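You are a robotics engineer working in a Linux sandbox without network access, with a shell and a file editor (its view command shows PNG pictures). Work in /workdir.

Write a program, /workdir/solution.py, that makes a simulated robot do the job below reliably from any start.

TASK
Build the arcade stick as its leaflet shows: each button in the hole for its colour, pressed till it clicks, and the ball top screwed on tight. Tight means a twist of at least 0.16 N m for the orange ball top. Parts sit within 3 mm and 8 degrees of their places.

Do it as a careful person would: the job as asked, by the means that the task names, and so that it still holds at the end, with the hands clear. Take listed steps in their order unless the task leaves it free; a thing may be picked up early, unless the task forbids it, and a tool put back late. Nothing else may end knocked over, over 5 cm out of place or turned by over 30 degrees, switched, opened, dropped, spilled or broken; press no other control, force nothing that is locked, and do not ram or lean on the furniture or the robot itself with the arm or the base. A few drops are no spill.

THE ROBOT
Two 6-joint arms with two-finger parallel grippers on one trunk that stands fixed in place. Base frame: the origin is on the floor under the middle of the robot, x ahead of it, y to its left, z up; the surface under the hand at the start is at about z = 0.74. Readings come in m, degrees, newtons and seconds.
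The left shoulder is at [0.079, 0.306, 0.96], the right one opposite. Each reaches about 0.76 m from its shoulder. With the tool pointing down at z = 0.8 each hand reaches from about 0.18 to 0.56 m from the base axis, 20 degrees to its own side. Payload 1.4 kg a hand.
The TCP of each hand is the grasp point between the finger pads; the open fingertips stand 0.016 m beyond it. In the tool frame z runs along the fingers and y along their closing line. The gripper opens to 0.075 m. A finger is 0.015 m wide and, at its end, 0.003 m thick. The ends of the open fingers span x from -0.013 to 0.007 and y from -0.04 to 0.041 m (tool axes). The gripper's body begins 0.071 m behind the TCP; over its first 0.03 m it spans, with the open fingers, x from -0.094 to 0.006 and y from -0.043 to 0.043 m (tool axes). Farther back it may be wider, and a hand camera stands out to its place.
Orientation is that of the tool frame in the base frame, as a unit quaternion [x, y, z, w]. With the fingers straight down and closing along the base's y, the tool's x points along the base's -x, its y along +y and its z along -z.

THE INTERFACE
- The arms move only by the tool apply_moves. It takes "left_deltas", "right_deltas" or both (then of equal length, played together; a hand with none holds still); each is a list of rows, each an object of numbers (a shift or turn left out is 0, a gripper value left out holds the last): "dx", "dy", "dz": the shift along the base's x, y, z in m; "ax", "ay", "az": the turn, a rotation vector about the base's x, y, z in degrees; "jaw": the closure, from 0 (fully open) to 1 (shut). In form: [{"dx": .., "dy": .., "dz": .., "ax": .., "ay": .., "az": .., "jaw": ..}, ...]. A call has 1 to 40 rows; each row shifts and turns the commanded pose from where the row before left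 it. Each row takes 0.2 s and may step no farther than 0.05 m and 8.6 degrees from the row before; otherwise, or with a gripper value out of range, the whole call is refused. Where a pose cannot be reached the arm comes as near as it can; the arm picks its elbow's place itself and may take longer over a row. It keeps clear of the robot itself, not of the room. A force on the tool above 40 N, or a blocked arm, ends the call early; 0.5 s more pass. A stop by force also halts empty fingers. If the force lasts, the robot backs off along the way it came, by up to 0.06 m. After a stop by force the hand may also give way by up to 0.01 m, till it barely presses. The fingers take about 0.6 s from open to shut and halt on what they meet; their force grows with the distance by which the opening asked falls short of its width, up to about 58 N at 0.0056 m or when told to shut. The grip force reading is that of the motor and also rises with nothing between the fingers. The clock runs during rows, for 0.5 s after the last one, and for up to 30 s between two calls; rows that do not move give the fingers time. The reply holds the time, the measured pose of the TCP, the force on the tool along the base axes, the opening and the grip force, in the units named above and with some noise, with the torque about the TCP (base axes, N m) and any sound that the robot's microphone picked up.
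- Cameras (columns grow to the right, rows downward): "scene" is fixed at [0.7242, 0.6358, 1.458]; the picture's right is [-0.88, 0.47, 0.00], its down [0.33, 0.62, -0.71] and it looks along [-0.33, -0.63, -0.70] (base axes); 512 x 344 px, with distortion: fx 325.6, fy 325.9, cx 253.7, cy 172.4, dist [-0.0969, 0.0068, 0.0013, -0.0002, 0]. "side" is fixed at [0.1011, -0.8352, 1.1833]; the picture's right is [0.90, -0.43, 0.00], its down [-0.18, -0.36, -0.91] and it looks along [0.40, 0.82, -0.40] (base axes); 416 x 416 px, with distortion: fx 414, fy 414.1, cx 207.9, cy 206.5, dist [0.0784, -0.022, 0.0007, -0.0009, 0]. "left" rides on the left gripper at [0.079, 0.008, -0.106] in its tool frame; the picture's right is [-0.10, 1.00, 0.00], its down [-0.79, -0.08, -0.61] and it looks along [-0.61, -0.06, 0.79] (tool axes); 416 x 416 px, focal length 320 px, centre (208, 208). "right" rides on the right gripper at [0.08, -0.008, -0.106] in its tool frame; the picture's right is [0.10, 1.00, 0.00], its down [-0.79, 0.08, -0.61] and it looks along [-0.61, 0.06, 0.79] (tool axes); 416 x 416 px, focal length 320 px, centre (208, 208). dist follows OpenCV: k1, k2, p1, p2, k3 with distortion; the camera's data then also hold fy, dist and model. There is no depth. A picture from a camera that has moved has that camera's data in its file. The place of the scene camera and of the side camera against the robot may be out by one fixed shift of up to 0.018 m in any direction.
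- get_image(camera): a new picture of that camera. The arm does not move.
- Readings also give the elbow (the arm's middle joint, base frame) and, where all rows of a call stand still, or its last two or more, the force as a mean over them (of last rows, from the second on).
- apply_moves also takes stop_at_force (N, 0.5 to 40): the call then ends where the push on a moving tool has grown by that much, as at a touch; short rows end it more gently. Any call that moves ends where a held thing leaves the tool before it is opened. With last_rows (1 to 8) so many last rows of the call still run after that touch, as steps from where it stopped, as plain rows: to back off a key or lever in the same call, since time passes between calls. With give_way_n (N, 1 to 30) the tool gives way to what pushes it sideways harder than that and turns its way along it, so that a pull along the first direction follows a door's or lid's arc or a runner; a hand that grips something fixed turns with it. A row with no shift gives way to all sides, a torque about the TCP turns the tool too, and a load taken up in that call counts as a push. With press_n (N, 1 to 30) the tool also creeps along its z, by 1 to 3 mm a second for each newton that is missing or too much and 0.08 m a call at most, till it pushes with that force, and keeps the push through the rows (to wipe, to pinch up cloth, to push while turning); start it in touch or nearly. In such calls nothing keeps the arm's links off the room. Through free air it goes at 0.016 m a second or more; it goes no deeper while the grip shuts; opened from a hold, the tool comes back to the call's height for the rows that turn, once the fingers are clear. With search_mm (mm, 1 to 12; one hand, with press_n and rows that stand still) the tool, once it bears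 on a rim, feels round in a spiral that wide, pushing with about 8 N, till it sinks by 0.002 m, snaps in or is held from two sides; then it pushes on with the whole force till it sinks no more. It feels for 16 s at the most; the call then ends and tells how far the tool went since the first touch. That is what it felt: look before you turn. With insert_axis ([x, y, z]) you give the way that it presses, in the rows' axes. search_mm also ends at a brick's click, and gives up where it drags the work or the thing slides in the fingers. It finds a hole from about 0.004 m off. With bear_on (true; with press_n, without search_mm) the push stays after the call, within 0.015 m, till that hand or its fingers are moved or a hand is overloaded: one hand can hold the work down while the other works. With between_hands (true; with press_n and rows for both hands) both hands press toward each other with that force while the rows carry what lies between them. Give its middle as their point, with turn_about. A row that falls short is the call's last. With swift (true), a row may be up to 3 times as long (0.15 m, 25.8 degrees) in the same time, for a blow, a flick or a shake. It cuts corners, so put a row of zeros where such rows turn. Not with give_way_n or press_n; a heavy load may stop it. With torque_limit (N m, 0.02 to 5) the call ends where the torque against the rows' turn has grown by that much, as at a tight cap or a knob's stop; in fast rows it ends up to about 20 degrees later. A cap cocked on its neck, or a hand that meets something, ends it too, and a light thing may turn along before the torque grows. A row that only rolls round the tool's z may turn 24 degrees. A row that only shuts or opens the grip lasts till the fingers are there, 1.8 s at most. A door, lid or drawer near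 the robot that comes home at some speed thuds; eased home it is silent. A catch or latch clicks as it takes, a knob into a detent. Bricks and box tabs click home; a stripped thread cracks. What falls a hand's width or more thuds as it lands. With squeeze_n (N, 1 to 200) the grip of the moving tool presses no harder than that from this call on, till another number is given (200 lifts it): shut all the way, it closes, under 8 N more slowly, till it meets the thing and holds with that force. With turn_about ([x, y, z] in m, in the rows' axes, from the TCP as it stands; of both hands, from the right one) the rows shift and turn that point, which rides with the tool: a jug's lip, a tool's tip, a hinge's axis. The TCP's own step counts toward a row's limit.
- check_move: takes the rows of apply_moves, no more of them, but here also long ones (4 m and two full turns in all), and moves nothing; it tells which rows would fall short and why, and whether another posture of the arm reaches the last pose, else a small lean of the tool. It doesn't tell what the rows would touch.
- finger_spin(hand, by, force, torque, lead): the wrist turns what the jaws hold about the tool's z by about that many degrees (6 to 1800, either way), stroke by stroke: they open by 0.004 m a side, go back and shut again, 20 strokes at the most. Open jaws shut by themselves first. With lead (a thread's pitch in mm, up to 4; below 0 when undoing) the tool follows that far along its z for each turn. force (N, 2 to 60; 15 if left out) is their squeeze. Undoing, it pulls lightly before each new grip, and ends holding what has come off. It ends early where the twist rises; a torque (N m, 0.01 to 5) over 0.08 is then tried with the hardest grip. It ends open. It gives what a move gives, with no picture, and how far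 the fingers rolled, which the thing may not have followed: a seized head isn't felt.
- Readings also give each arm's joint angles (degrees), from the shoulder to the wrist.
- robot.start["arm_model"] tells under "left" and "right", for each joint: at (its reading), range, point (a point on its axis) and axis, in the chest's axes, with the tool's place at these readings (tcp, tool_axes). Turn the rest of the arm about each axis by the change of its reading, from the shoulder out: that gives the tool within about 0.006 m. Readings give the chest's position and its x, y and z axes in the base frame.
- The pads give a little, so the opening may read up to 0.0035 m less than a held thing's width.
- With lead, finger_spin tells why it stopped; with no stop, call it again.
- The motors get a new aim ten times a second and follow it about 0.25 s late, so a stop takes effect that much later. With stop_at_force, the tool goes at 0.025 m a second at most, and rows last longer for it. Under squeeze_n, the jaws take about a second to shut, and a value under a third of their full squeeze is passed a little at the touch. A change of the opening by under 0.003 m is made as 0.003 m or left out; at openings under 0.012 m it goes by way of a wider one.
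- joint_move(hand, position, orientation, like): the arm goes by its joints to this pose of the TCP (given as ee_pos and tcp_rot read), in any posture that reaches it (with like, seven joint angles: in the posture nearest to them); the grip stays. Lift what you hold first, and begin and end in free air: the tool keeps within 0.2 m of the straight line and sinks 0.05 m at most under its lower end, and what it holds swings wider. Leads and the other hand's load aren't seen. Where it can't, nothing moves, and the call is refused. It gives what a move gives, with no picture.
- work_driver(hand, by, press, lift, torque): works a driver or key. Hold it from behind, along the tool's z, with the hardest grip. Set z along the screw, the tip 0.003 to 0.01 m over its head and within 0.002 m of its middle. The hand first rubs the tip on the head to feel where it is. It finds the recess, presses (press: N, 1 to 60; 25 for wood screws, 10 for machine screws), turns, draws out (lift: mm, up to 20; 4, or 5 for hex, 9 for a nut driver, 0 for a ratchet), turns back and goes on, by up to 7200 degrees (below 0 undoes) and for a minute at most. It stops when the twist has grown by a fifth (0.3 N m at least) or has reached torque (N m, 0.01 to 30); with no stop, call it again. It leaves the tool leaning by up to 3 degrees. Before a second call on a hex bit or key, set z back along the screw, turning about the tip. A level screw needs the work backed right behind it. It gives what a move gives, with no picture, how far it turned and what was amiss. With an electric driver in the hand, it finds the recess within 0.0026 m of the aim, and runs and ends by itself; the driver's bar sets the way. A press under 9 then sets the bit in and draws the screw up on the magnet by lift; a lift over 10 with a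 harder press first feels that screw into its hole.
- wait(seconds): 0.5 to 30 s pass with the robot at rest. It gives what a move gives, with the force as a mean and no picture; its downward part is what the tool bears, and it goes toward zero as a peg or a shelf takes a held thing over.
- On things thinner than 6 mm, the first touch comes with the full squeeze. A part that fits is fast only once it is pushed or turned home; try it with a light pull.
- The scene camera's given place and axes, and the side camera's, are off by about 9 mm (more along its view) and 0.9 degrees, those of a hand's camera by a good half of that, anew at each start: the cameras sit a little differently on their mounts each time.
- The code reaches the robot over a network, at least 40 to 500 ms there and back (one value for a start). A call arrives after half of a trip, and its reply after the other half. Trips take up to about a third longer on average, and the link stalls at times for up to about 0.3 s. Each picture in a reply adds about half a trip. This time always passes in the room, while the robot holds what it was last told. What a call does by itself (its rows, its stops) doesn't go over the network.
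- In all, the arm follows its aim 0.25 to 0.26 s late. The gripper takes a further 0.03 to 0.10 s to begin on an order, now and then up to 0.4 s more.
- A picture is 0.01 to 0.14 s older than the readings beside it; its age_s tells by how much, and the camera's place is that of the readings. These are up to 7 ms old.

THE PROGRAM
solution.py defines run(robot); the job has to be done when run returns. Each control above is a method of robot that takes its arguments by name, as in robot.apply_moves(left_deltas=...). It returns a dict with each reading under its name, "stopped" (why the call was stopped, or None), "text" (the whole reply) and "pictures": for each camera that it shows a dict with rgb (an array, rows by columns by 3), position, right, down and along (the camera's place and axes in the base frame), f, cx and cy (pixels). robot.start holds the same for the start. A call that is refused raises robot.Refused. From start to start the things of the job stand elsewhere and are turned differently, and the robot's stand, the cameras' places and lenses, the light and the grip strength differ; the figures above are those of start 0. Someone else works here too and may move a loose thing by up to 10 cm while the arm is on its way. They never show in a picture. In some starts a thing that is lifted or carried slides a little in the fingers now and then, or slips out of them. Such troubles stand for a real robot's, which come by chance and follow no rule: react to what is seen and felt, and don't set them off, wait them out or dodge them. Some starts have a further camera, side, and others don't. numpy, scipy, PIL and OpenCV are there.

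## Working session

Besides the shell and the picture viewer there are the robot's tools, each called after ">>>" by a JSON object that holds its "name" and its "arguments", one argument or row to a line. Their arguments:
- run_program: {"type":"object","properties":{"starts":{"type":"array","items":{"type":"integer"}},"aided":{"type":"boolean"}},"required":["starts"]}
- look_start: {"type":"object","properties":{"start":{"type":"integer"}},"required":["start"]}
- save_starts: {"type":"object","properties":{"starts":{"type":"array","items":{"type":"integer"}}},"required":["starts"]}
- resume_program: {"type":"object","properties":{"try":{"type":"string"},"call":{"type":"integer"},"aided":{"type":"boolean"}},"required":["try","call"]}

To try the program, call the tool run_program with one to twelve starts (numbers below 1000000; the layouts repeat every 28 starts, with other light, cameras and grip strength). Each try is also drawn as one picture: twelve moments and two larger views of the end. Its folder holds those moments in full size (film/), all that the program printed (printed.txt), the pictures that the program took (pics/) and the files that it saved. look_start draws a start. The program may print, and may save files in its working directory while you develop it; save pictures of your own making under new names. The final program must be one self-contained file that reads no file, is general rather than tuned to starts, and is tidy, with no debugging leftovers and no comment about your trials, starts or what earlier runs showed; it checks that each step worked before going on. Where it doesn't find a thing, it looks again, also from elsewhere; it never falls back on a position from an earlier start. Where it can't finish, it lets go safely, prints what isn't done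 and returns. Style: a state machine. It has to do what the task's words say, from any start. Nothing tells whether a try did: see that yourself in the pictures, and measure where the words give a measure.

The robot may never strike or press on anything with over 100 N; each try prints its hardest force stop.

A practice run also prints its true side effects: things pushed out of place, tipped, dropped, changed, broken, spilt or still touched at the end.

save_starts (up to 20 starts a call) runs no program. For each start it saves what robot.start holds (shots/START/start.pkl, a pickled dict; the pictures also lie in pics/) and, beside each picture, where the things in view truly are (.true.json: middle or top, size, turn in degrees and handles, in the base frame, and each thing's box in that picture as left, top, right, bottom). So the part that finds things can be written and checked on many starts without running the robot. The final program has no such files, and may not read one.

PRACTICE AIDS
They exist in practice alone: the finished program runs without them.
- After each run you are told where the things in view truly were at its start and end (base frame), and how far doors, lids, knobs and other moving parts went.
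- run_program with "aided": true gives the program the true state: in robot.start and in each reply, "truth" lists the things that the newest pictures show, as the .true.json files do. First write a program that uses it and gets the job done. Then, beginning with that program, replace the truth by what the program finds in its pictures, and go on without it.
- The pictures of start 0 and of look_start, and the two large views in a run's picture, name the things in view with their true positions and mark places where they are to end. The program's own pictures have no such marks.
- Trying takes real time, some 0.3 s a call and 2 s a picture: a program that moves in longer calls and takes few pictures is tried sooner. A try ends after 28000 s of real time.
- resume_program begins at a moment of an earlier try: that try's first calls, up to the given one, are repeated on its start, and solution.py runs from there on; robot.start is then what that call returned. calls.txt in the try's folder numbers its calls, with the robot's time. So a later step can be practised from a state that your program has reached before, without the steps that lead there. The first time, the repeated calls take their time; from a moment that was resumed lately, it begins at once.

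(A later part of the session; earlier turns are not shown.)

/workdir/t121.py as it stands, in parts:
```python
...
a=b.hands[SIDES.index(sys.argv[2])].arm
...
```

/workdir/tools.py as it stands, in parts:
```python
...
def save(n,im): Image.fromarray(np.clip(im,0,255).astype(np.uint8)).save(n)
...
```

>>> {"name": "run_program", "arguments": {
  "starts": [344,345,346,347,348,349,350,351]
}}

```text
start 344: the program ran to its end; ended at 1340 s after 525 calls; force stops 0; side effects: none; picture: runs/081_start344/film.png
truly, at the start (base frame, m): grey arcade stick case middle [0.465, -0.08, 0.789], turned -90.0 degrees; black shaft cover middle [0.65, 0.166, 0.755], turned -39.0 degrees; white dust washer middle [0.583, 0.175, 0.755], turned -90.0 degrees; wooden palm rest middle [0.551, 0.367, 0.748], turned 103.0 degrees; red arcade button middle [0.356, -0.381, 0.756], turned 122.0 degrees; yellow arcade button middle [0.248, -0.046, 0.756], turned -74.0 degrees; green arcade button middle [0.431, -0.368, 0.756], turned 29.0 degrees; blue arcade button middle [0.566, -0.296, 0.756], turned 177.0 degrees; green arcade button middle [0.433, 0.115, 0.756], turned -35.0 degrees; blue arcade button middle [0.298, -0.29, 0.756], turned 154.0 degrees; red arcade button middle [0.362, -0.285, 0.756], turned 75.0 degrees; yellow arcade button middle [0.22, 0.034, 0.756], turned -51.0 degrees; small white arcade button middle [0.629, -0.234, 0.756], turned -142.0 degrees; small purple arcade button middle [0.407, 0.261, 0.756], turned 116.0 degrees; orange ball top middle [0.634, -0.154, 0.756], turned -95.0 degrees; lever parts board middle [0.555, 0.175, 0.747], turned -90.0 degrees
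truly, at the end (base frame, m): grey arcade stick case middle [0.465, -0.08, 0.789], turned -90.0 degrees; black shaft cover middle [0.479, 0.015, 0.811], turned -60.0 degrees; white dust washer middle [0.478, 0.015, 0.797], turned -124.0 degrees; wooden palm rest middle [0.39, -0.079, 0.804], turned 90.0 degrees; red arcade button middle [0.457, -0.157, 0.791], turned 92.0 degrees; yellow arcade button middle [0.499, -0.116, 0.791], turned -159.0 degrees; green arcade button middle [0.499, -0.157, 0.791], turned 86.0 degrees; blue arcade button middle [0.491, -0.198, 0.791], turned -77.0 degrees; green arcade button middle [0.445, -0.075, 0.791], turned -83.0 degrees; blue arcade button middle [0.457, -0.116, 0.791], turned 123.0 degrees; red arcade button middle [0.487, -0.075, 0.791], turned 36.0 degrees; yellow arcade button middle [0.449, -0.198, 0.791], turned -63.0 degrees; small white arcade button middle [0.542, 0.045, 0.791], turned -113.0 degrees; small purple arcade button middle [0.542, -0.02, 0.791], turned 89.0 degrees; orange ball top middle [0.48, 0.015, 0.845], turned -72.0 degrees; black pickup middle [0.43, -0.54, 0.757], turned -90.0 degrees
Fitted: white button.
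Fitted: purple button.
Fitted: red button.
Fitted: yellow button.
Fitted: green button.
Fitted: blue button.
Fitted: green button.
Fitted: blue button.
Fitted: red button.
Fitted: yellow button.
Fitted: shaft cover.
Fitted: dust washer.
Fitted: ball top.
Fitted: palm rest.
The arcade stick is built.

start 345: the program ran to its end; ended at 1395 s after 564 calls; force stops 0; side effects: none; picture: runs/081_start345/film.png
truly, at the start (base frame, m): grey arcade stick case middle [0.515, -0.08, 0.789], turned -90.0 degrees; black shaft cover middle [0.493, 0.109, 0.755], turned 47.0 degrees; white dust washer middle [0.638, 0.173, 0.755], turned -104.0 degrees; wooden palm rest middle [0.57, 0.356, 0.748], turned 170.0 degrees; red arcade button middle [0.303, -0.357, 0.756], turned -168.0 degrees; yellow arcade button middle [0.363, 0.137, 0.756], turned 125.0 degrees; green arcade button middle [0.772, -0.265, 0.756], turned -127.0 degrees; blue arcade button middle [0.687, -0.208, 0.756], turned 122.0 degrees; green arcade button middle [0.462, 0.164, 0.756], turned 80.0 degrees; blue arcade button middle [0.369, -0.09, 0.756], turned -107.0 degrees; red arcade button middle [0.538, -0.268, 0.756], turned -83.0 degrees; yellow arcade button middle [0.367, 0.01, 0.756], turned -99.0 degrees; small white arcade button middle [0.565, -0.355, 0.756], turned 153.0 degrees; small purple arcade button middle [0.313, -0.117, 0.756], turned 176.0 degrees; orange ball top middle [0.667, -0.013, 0.756], turned -91.0 degrees; black pickup middle [0.48, -0.54, 0.757], turned -90.0 degrees
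truly, at the end (base frame, m): grey arcade stick case middle [0.491, -0.072, 0.789], turned -81.0 degrees; white dust washer middle [0.489, 0.025, 0.797], turned -123.0 degrees; wooden palm rest middle [0.418, -0.083, 0.804], turned 99.0 degrees; red arcade button middle [0.495, -0.149, 0.791], turned -101.0 degrees; yellow arcade button middle [0.494, -0.191, 0.791], turned 109.0 degrees; green arcade button middle [0.537, -0.142, 0.791], turned -82.0 degrees; blue arcade button middle [0.536, -0.184, 0.791], turned 133.0 degrees; green arcade button middle [0.47, -0.07, 0.791], turned 69.0 degrees; blue arcade button middle [0.489, -0.109, 0.791], turned 82.0 degrees; red arcade button middle [0.512, -0.063, 0.791], turned 142.0 degrees; yellow arcade button middle [0.53, -0.102, 0.791], turned -57.0 degrees; small white arcade button middle [0.546, 0.064, 0.791], turned -157.0 degrees; small purple arcade button middle [0.557, 0.0, 0.791], turned 163.0 degrees; orange ball top middle [0.49, 0.024, 0.845], turned -66.0 degrees; black pickup middle [0.48, -0.54, 0.757], turned -90.0 degrees
Fitted: white button.
Fitted: purple button.
Fitted: red button.
Fitted: yellow button.
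Fitted: green button.
Fitted: blue button.
Fitted: green button.
Fitted: blue button.
Fitted: red button.
Fitted: yellow button.
Fitted: shaft cover.
Fitted: dust washer.
Fitted: ball top.
Fitted: palm rest.
The arcade stick is built.

start 346: the program ran to its end; ended at 1400 s after 576 calls; force stops 0; side effects: none; picture: runs/081_start346/film.png
truly, at the start (base frame, m): grey arcade stick case middle [0.37, -0.136, 0.789], turned 3.0 degrees; black shaft cover middle [0.562, 0.023, 0.755], turned -62.0 degrees; white dust washer middle [0.538, 0.179, 0.755], turned -93.0 degrees; wooden palm rest middle [0.59, 0.338, 0.748], turned 177.0 degrees; red arcade button middle [0.57, -0.33, 0.756], turned -150.0 degrees; yellow arcade button middle [0.568, -0.041, 0.756], turned 61.0 degrees; green arcade button middle [0.494, -0.29, 0.756], turned 86.0 degrees; blue arcade button middle [0.399, -0.358, 0.756], turned 62.0 degrees; green arcade button middle [0.381, 0.21, 0.756], turned 18.0 degrees; blue arcade button middle [0.367, -0.44, 0.756], turned -42.0 degrees; red arcade button middle [0.619, -0.162, 0.756], turned 104.0 degrees; yellow arcade button middle [0.636, -0.051, 0.756], turned 51.0 degrees; small white arcade button middle [0.343, -0.306, 0.756], turned 105.0 degrees; small purple arcade button middle [0.498, 0.036, 0.756], turned 150.0 degrees; orange ball top middle [0.409, 0.014, 0.756], turned -179.0 degrees; lever parts board middle [0.51, 0.18, 0.747], turned -93.0 degrees
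truly, at the end (base frame, m): grey arcade stick case middle [0.37, -0.136, 0.789], turned 3.0 degrees; black shaft cover middle [0.274, -0.127, 0.811], turned -100.0 degrees; white dust washer middle [0.275, -0.128, 0.797], turned 12.0 degrees; wooden palm rest middle [0.374, -0.209, 0.804], turned -177.0 degrees; red arcade button middle [0.447, -0.139, 0.791], turned -98.0 degrees; yellow arcade button middle [0.404, -0.1, 0.791], turned 65.0 degrees; green arcade button middle [0.445, -0.097, 0.791], turned 107.0 degrees; blue arcade button middle [0.486, -0.103, 0.791], turned 34.0 degrees; green arcade button middle [0.366, -0.156, 0.791], turned -23.0 degrees; blue arcade button middle [0.407, -0.142, 0.791], turned 38.0 degrees; red arcade button middle [0.364, -0.114, 0.791], turned 122.0 degrees; yellow arcade button middle [0.489, -0.145, 0.791], turned 33.0 degrees; small white arcade button middle [0.241, -0.067, 0.791], turned 153.0 degrees; small purple arcade button middle [0.306, -0.063, 0.791], turned 21.0 degrees; orange ball top middle [0.274, -0.127, 0.845], turned 129.0 degrees; black pickup middle [0.48, -0.54, 0.757], turned -90.0 degrees
Fitted: white button.
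Fitted: purple button.
Fitted: red button.
Fitted: yellow button.
Fitted: green button.
Fitted: blue button.
Fitted: green button.
Fitted: blue button.
Fitted: red button.
Fitted: yellow button.
Fitted: shaft cover.
Fitted: dust washer.
Fitted: ball top.
Fitted: palm rest.
The arcade stick is built.

start 347: the program ran to its end; ended at 1209 s after 547 calls; force stops 0; side effects: none; picture: runs/081_start347/film.png
truly, at the start (base frame, m): grey arcade stick case middle [0.482, -0.118, 0.789], turned -175.0 degrees; black shaft cover middle [0.397, 0.103, 0.755], turned -126.0 degrees; white dust washer middle [0.599, 0.181, 0.755], turned -81.0 degrees; wooden palm rest middle [0.355, 0.339, 0.748], turned -176.0 degrees; red arcade button middle [0.479, -0.337, 0.756], turned 56.0 degrees; yellow arcade button middle [0.446, 0.053, 0.756], turned -165.0 degrees; green arcade button middle [0.504, -0.27, 0.756], turned 43.0 degrees; blue arcade button middle [0.313, -0.309, 0.756], turned -179.0 degrees; green arcade button middle [0.552, 0.042, 0.756], turned 83.0 degrees; blue arcade button middle [0.383, -0.303, 0.756], turned -16.0 degrees; red arcade button middle [0.619, -0.308, 0.756], turned -18.0 degrees; yellow arcade button middle [0.393, 0.174, 0.756], turned -47.0 degrees; small white arcade button middle [0.284, -0.391, 0.756], turned -167.0 degrees; small purple arcade button middle [0.297, 0.074, 0.756], turned -111.0 degrees; orange ball top middle [0.359, 0.056, 0.756], turned 106.0 degrees; black pickup middle [0.43, -0.54, 0.757], turned -90.0 degrees
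truly, at the end (base frame, m): grey arcade stick case middle [0.482, -0.118, 0.789], turned -175.0 degrees; black shaft cover middle [0.578, -0.125, 0.811], turned -157.0 degrees; white dust washer middle [0.578, -0.125, 0.797], turned -55.0 degrees; wooden palm rest middle [0.475, -0.045, 0.804], turned -175.0 degrees; red arcade button middle [0.489, -0.14, 0.791], turned 154.0 degrees; yellow arcade button middle [0.449, -0.155, 0.791], turned 173.0 degrees; green arcade button middle [0.408, -0.159, 0.791], turned 93.0 degrees; blue arcade button middle [0.446, -0.113, 0.791], turned -127.0 degrees; green arcade button middle [0.485, -0.098, 0.791], turned 63.0 degrees; blue arcade button middle [0.367, -0.154, 0.791], turned 10.0 degrees; red arcade button middle [0.405, -0.117, 0.791], turned 26.0 degrees; yellow arcade button middle [0.363, -0.112, 0.791], turned -76.0 degrees; small white arcade button middle [0.613, -0.185, 0.791], turned -88.0 degrees; small purple arcade button middle [0.548, -0.19, 0.791], turned -154.0 degrees; orange ball top middle [0.578, -0.126, 0.845], turned 76.0 degrees; black pickup middle [0.43, -0.54, 0.757], turned -90.0 degrees
Fitted: white button.
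Fitted: purple button.
Fitted: red button.
Fitted: yellow button.
Fitted: green button.
Fitted: blue button.
Fitted: green button.
Fitted: blue button.
Fitted: red button.
Fitted: yellow button.
Fitted: shaft cover.
Fitted: dust washer.
Fitted: ball top.
Fitted: palm rest.
The arcade stick is built.

start 348: the program ran to its end; ended at 1162 s after 529 calls; force stops 0; side effects: none; picture: runs/081_start348/film.png
truly, at the start (base frame, m): grey arcade stick case middle [0.38, 0.005, 0.789], turned -89.0 degrees; black shaft cover middle [0.511, 0.148, 0.755], turned 116.0 degrees; white dust washer middle [0.544, 0.244, 0.755], turned -96.0 degrees; wooden palm rest middle [0.459, 0.374, 0.748], turned 0.0 degrees; red arcade button middle [0.638, 0.029, 0.756], turned 99.0 degrees; yellow arcade button middle [0.303, 0.218, 0.756], turned -150.0 degrees; green arcade button middle [0.516, -0.292, 0.756], turned 139.0 degrees; blue arcade button middle [0.352, -0.215, 0.756], turned -92.0 degrees; green arcade button middle [0.302, 0.284, 0.756], turned 102.0 degrees; blue arcade button middle [0.428, -0.241, 0.756], turned -106.0 degrees; red arcade button middle [0.534, -0.057, 0.756], turned 48.0 degrees; yellow arcade button middle [0.566, 0.098, 0.756], turned -30.0 degrees; small white arcade button middle [0.647, -0.087, 0.756], turned 28.0 degrees; small purple arcade button middle [0.497, 0.469, 0.756], turned 129.0 degrees; orange ball top middle [0.64, 0.088, 0.756], turned 19.0 degrees; black pickup middle [0.43, -0.44, 0.757], turned -90.0 degrees
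truly, at the end (base frame, m): grey arcade stick case middle [0.38, 0.005, 0.789], turned -89.0 degrees; black shaft cover middle [0.393, 0.1, 0.811], turned 71.0 degrees; white dust washer middle [0.394, 0.099, 0.797], turned -48.0 degrees; wooden palm rest middle [0.305, 0.005, 0.804], turned -89.0 degrees; red arcade button middle [0.373, -0.072, 0.791], turned 86.0 degrees; yellow arcade button middle [0.365, -0.113, 0.791], turned -171.0 degrees; green arcade button middle [0.415, -0.072, 0.791], turned -176.0 degrees; blue arcade button middle [0.407, -0.113, 0.791], turned -70.0 degrees; green arcade button middle [0.36, 0.01, 0.791], turned 63.0 degrees; blue arcade button middle [0.372, -0.031, 0.791], turned -145.0 degrees; red arcade button middle [0.402, 0.01, 0.791], turned 60.0 degrees; yellow arcade button middle [0.414, -0.031, 0.791], turned -51.0 degrees; small white arcade button middle [0.455, 0.131, 0.791], turned 53.0 degrees; small purple arcade button middle [0.456, 0.066, 0.791], turned 61.0 degrees; orange ball top middle [0.393, 0.1, 0.845], turned 7.0 degrees; silver pickup middle [0.43, -0.515, 0.757], turned -90.0 degrees
Fitted: white button.
Fitted: purple button.
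Fitted: red button.
Fitted: yellow button.
Fitted: green button.
Fitted: blue button.
Fitted: green button.
Fitted: blue button.
Fitted: red button.
Fitted: yellow button.
Fitted: shaft cover.
Fitted: dust washer.
Fitted: ball top.
Fitted: palm rest.
The arcade stick is built.

start 349: the program ran to its end; ended at 1597 s after 667 calls; force stops 0; side effects: none; picture: runs/081_start349/film.png
truly, at the start (base frame, m): grey arcade stick case middle [0.472, -0.092, 0.789], turned 4.0 degrees; black shaft cover middle [0.728, 0.115, 0.755], turned -16.0 degrees; white dust washer middle [0.633, 0.125, 0.755], turned -90.0 degrees; wooden palm rest middle [0.4, 0.278, 0.748], turned -30.0 degrees; red arcade button middle [0.539, -0.372, 0.756], turned 5.0 degrees; yellow arcade button middle [0.313, 0.086, 0.756], turned 127.0 degrees; green arcade button middle [0.313, -0.297, 0.756], turned 116.0 degrees; blue arcade button middle [0.628, -0.361, 0.756], turned 119.0 degrees; green arcade button middle [0.679, -0.192, 0.756], turned -56.0 degrees; blue arcade button middle [0.379, -0.258, 0.756], turned 56.0 degrees; red arcade button middle [0.387, -0.481, 0.756], turned -31.0 degrees; yellow arcade button middle [0.673, 0.004, 0.756], turned 164.0 degrees; small white arcade button middle [0.308, -0.362, 0.756], turned -108.0 degrees; small purple arcade button middle [0.425, 0.059, 0.756], turned 36.0 degrees; orange ball top middle [0.733, 0.196, 0.756], turned 14.0 degrees; black pickup middle [0.48, -0.59, 0.757], turned -90.0 degrees
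truly, at the end (base frame, m): grey arcade stick case middle [0.44, -0.101, 0.789], turned 7.0 degrees; black shaft cover middle [0.344, -0.097, 0.811], turned -54.0 degrees; white dust washer middle [0.344, -0.097, 0.797], turned -143.0 degrees; wooden palm rest middle [0.449, -0.175, 0.804], turned 7.0 degrees; red arcade button middle [0.433, -0.08, 0.791], turned 32.0 degrees; yellow arcade button middle [0.559, -0.104, 0.791], turned 163.0 degrees; green arcade button middle [0.438, -0.122, 0.791], turned 165.0 degrees; blue arcade button middle [0.477, -0.105, 0.791], turned 177.0 degrees; green arcade button middle [0.513, -0.059, 0.791], turned -37.0 degrees; blue arcade button middle [0.554, -0.062, 0.791], turned 60.0 degrees; red arcade button middle [0.518, -0.1, 0.791], turned 48.0 degrees; yellow arcade button middle [0.472, -0.063, 0.791], turned 160.0 degrees; small white arcade button middle [0.307, -0.039, 0.791], turned -45.0 degrees; small purple arcade button middle [0.372, -0.032, 0.791], turned 52.0 degrees; orange ball top middle [0.344, -0.098, 0.845], turned -31.0 degrees; black pickup middle [0.48, -0.59, 0.757], turned -90.0 degrees
Fitted: white button.
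Fitted: purple button.
Fitted: red button.
Fitted: yellow button.
Fitted: green button.
Fitted: blue button.
Fitted: green button.
Fitted: blue button.
Fitted: red button.
Fitted: yellow button.
Fitted: shaft cover.
Fitted: dust washer.
Fitted: ball top.
Setback: the right arm stopped in row 4 (right hand): the held thing left the tool; the commanded pose is now the measured one.
Fitted: palm rest.
The arcade stick is built.

start 350: the program ran to its end; ended at 1415 s after 581 calls; force stops 0; side effects: none; picture: runs/081_start350/film.png
truly, at the start (base frame, m): grey arcade stick case middle [0.465, -0.13, 0.789], turned -90.0 degrees; black shaft cover middle [0.493, 0.15, 0.747], turned 58.0 degrees; white dust washer middle [0.593, 0.122, 0.755], turned -119.0 degrees; wooden palm rest middle [0.364, 0.29, 0.748], turned 3.0 degrees; red arcade button middle [0.376, -0.419, 0.756], turned -106.0 degrees; yellow arcade button middle [0.414, 0.091, 0.756], turned -102.0 degrees; green arcade button middle [0.623, -0.425, 0.756], turned -7.0 degrees; blue arcade button middle [0.62, -0.09, 0.756], turned -170.0 degrees; green arcade button middle [0.263, 0.039, 0.756], turned 173.0 degrees; blue arcade button middle [0.607, -0.169, 0.756], turned 178.0 degrees; red arcade button middle [0.566, -0.34, 0.756], turned -65.0 degrees; yellow arcade button middle [0.397, 0.176, 0.756], turned -99.0 degrees; small white arcade button middle [0.625, -0.284, 0.756], turned -31.0 degrees; small purple arcade button middle [0.243, -0.029, 0.756], turned -38.0 degrees; orange ball top middle [0.264, -0.094, 0.756], turned -80.0 degrees; black pickup middle [0.43, -0.59, 0.757], turned -90.0 degrees
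truly, at the end (base frame, m): grey arcade stick case middle [0.465, -0.13, 0.789], turned -90.0 degrees; black shaft cover middle [0.48, -0.034, 0.811], turned 44.0 degrees; white dust washer middle [0.479, -0.034, 0.797], turned -129.0 degrees; wooden palm rest middle [0.391, -0.129, 0.804], turned -90.0 degrees; red arcade button middle [0.457, -0.207, 0.791], turned -39.0 degrees; yellow arcade button middle [0.499, -0.166, 0.791], turned -146.0 degrees; green arcade button middle [0.499, -0.207, 0.791], turned 43.0 degrees; blue arcade button middle [0.457, -0.166, 0.791], turned 148.0 degrees; green arcade button middle [0.445, -0.125, 0.791], turned 137.0 degrees; blue arcade button middle [0.491, -0.248, 0.791], turned -166.0 degrees; red arcade button middle [0.487, -0.125, 0.791], turned 51.0 degrees; yellow arcade button middle [0.449, -0.248, 0.791], turned -122.0 degrees; small white arcade button middle [0.542, -0.005, 0.791], turned 0.0 degrees; small purple arcade button middle [0.542, -0.07, 0.791], turned 175.0 degrees; orange ball top middle [0.48, -0.035, 0.845], turned 172.0 degrees; black pickup middle [0.43, -0.59, 0.757], turned -90.0 degrees
Fitted: white button.
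Fitted: purple button.
Fitted: red button.
Setback: the yellow button is not where it was seen.
Fitted: yellow button.
Fitted: green button.
Fitted: blue button.
Fitted: green button.
Fitted: blue button.
Fitted: red button.
Fitted: yellow button.
Fitted: shaft cover.
Fitted: dust washer.
Fitted: ball top.
Fitted: palm rest.
The arcade stick is built.

start 351: the program ran to its end; ended at 1274 s after 545 calls; force stops 0; side effects: none; picture: runs/081_start351/film.png
truly, at the start (base frame, m): grey arcade stick case middle [0.383, 0.25, 0.789], turned 41.0 degrees; black shaft cover middle [0.476, 0.467, 0.755], turned -16.0 degrees; white dust washer middle [0.422, 0.577, 0.755], turned -32.0 degrees; wooden palm rest middle [0.158, 0.725, 0.748], turned -142.0 degrees; red arcade button middle [0.509, 0.05, 0.756], turned -105.0 degrees; yellow arcade button middle [0.227, 0.488, 0.756], turned -9.0 degrees; green arcade button middle [0.611, 0.051, 0.756], turned -148.0 degrees; blue arcade button middle [0.6, 0.169, 0.756], turned -110.0 degrees; green arcade button middle [0.282, 0.371, 0.756], turned -44.0 degrees; blue arcade button middle [0.574, 0.001, 0.756], turned -9.0 degrees; red arcade button middle [0.541, 0.461, 0.756], turned -130.0 degrees; yellow arcade button middle [0.139, 0.509, 0.756], turned 63.0 degrees; small white arcade button middle [0.687, 0.295, 0.756], turned -118.0 degrees; small purple arcade button middle [0.29, 0.608, 0.756], turned 74.0 degrees; orange ball top middle [0.603, 0.343, 0.756], turned 67.0 degrees; lever parts board middle [0.407, 0.553, 0.747], turned -32.0 degrees
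truly, at the end (base frame, m): grey arcade stick case middle [0.383, 0.25, 0.789], turned 41.0 degrees; black shaft cover middle [0.302, 0.198, 0.811], turned -59.0 degrees; white dust washer middle [0.302, 0.198, 0.797], turned -37.0 degrees; wooden palm rest middle [0.432, 0.194, 0.804], turned -139.0 degrees; red arcade button middle [0.365, 0.263, 0.791], turned 173.0 degrees; yellow arcade button middle [0.388, 0.299, 0.791], turned -79.0 degrees; green arcade button middle [0.393, 0.232, 0.791], turned -133.0 degrees; blue arcade button middle [0.455, 0.348, 0.791], turned -90.0 degrees; green arcade button middle [0.419, 0.326, 0.791], turned -72.0 degrees; blue arcade button middle [0.416, 0.268, 0.791], turned 17.0 degrees; red arcade button middle [0.446, 0.295, 0.791], turned 118.0 degrees; yellow arcade button middle [0.482, 0.316, 0.791], turned 18.0 degrees; small white arcade button middle [0.239, 0.225, 0.791], turned 172.0 degrees; small purple arcade button middle [0.287, 0.268, 0.791], turned 13.0 degrees; orange ball top middle [0.302, 0.198, 0.845], turned -79.0 degrees; lever parts board middle [0.407, 0.553, 0.747], turned -32.0 degrees
Fitted: white button.
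Fitted: purple button.
Fitted: red button.
Fitted: yellow button.
Setback: the green button is not where it was seen.
Fitted: green button.
Fitted: blue button.
Fitted: green button.
Fitted: blue button.
Fitted: red button.
Fitted: yellow button.
Fitted: shaft cover.
Fitted: dust washer.
Fitted: ball top.
Fitted: palm rest.
The arcade stick is built.
```

```bash
cd /workdir && ls runs/081_start345/pics | grep png | tail -32 | tr '\n' ' '; grep -n get_image runs/081_start345/calls.txt | tail -30; sed -n 1,12p runs/081_start345/calls.txt | cut -c1-150
```

```text
449_left.png 451_left.png 457_left.png 466_left.png 468_left.png 470_left.png 472_left.png 474_left.png 476_left.png 478_left.png 480_left.png 487_left.png 493_left.png 495_left.png 497_left.png 500_left.png 502_left.png 504_left.png 506_left.png 513_left.png 519_left.png 521_left.png 589_left.png 592_left.png 594_left.png 596_left.png 598_left.png 600_left.png 606_left.png 614_left.png 618_right.png 620_right.png 404:404 973.7 s get_image
412:412 991.4 s get_image
414:414 994.0 s get_image
416:416 1000.4 s get_image
418:418 1008.1 s get_image
420:420 1015.2 s get_image
422:422 1024.2 s get_image
424:424 1027.8 s get_image
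426:426 1030.1 s get_image
432:432 1044.9 s get_image
438:438 1058.9 s get_image
440:440 1065.6 s get_image
442:442 1072.1 s get_image
445:445 1082.2 s get_image
447:447 1088.0 s get_image
449:449 1091.7 s get_image
451:451 1094.3 s get_image
457:457 1107.6 s get_image
463:463 1115.3 s get_image
465:465 1118.2 s get_image
530:530 1302.5 s get_image
533:533 1310.9 s get_image
535:535 1317.4 s get_image
537:537 1323.2 s get_image
539:539 1326.6 s get_image
541:541 1329.7 s get_image
547:547 1341.5 s get_image
554:554 1356.6 s get_image
558:558 1375.8 s get_image
560:560 1382.4 s get_image
1 0.8 s joint_move
2 5.2 s apply_moves
3 6.1 s joint_move
4 11.3 s apply_moves
5 11.5 s get_image
6 14.0 s apply_moves
7 14.2 s get_image
8 16.7 s apply_moves
9 16.8 s get_image
10 19.3 s apply_moves
11 19.5 s get_image
12 22.0 s apply_moves
```

View /workdir/runs/081_start345/film.png

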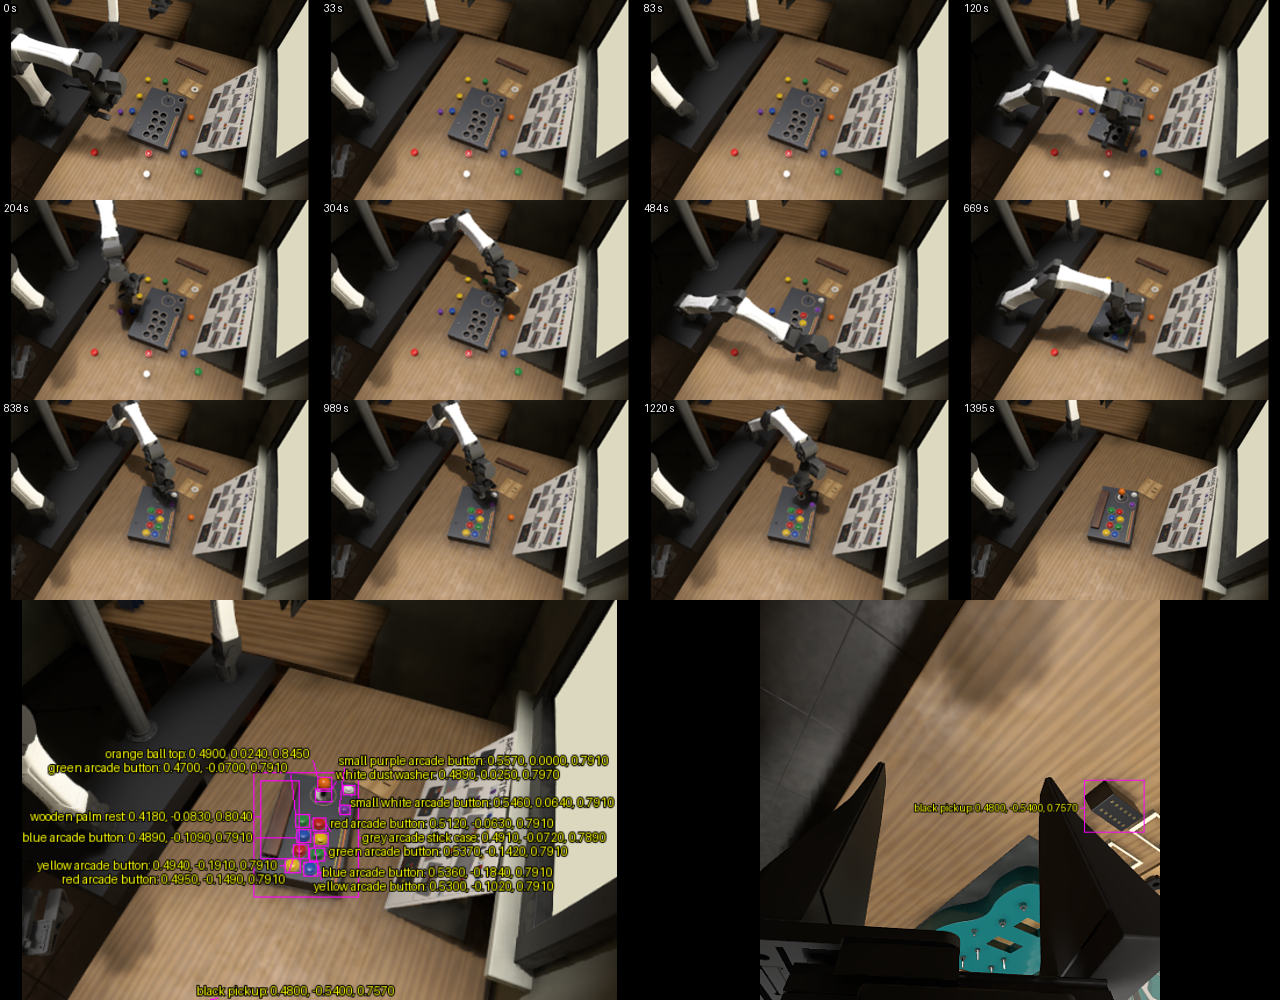

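```bash
cd /workdir && python3 -c "
from PIL import Image
fs=['502_left','589_left','614_left','618_right','620_right','606_left']
im=Image.new('RGB',(416*3,416*2))
for k,f in enumerate(fs): im.paste(Image.open(f'runs/081_start345/pics/{f}.png'),(416*(k%3),416*(k//3)))
im.save('v/a.png')"
```

```text
(no output)
```

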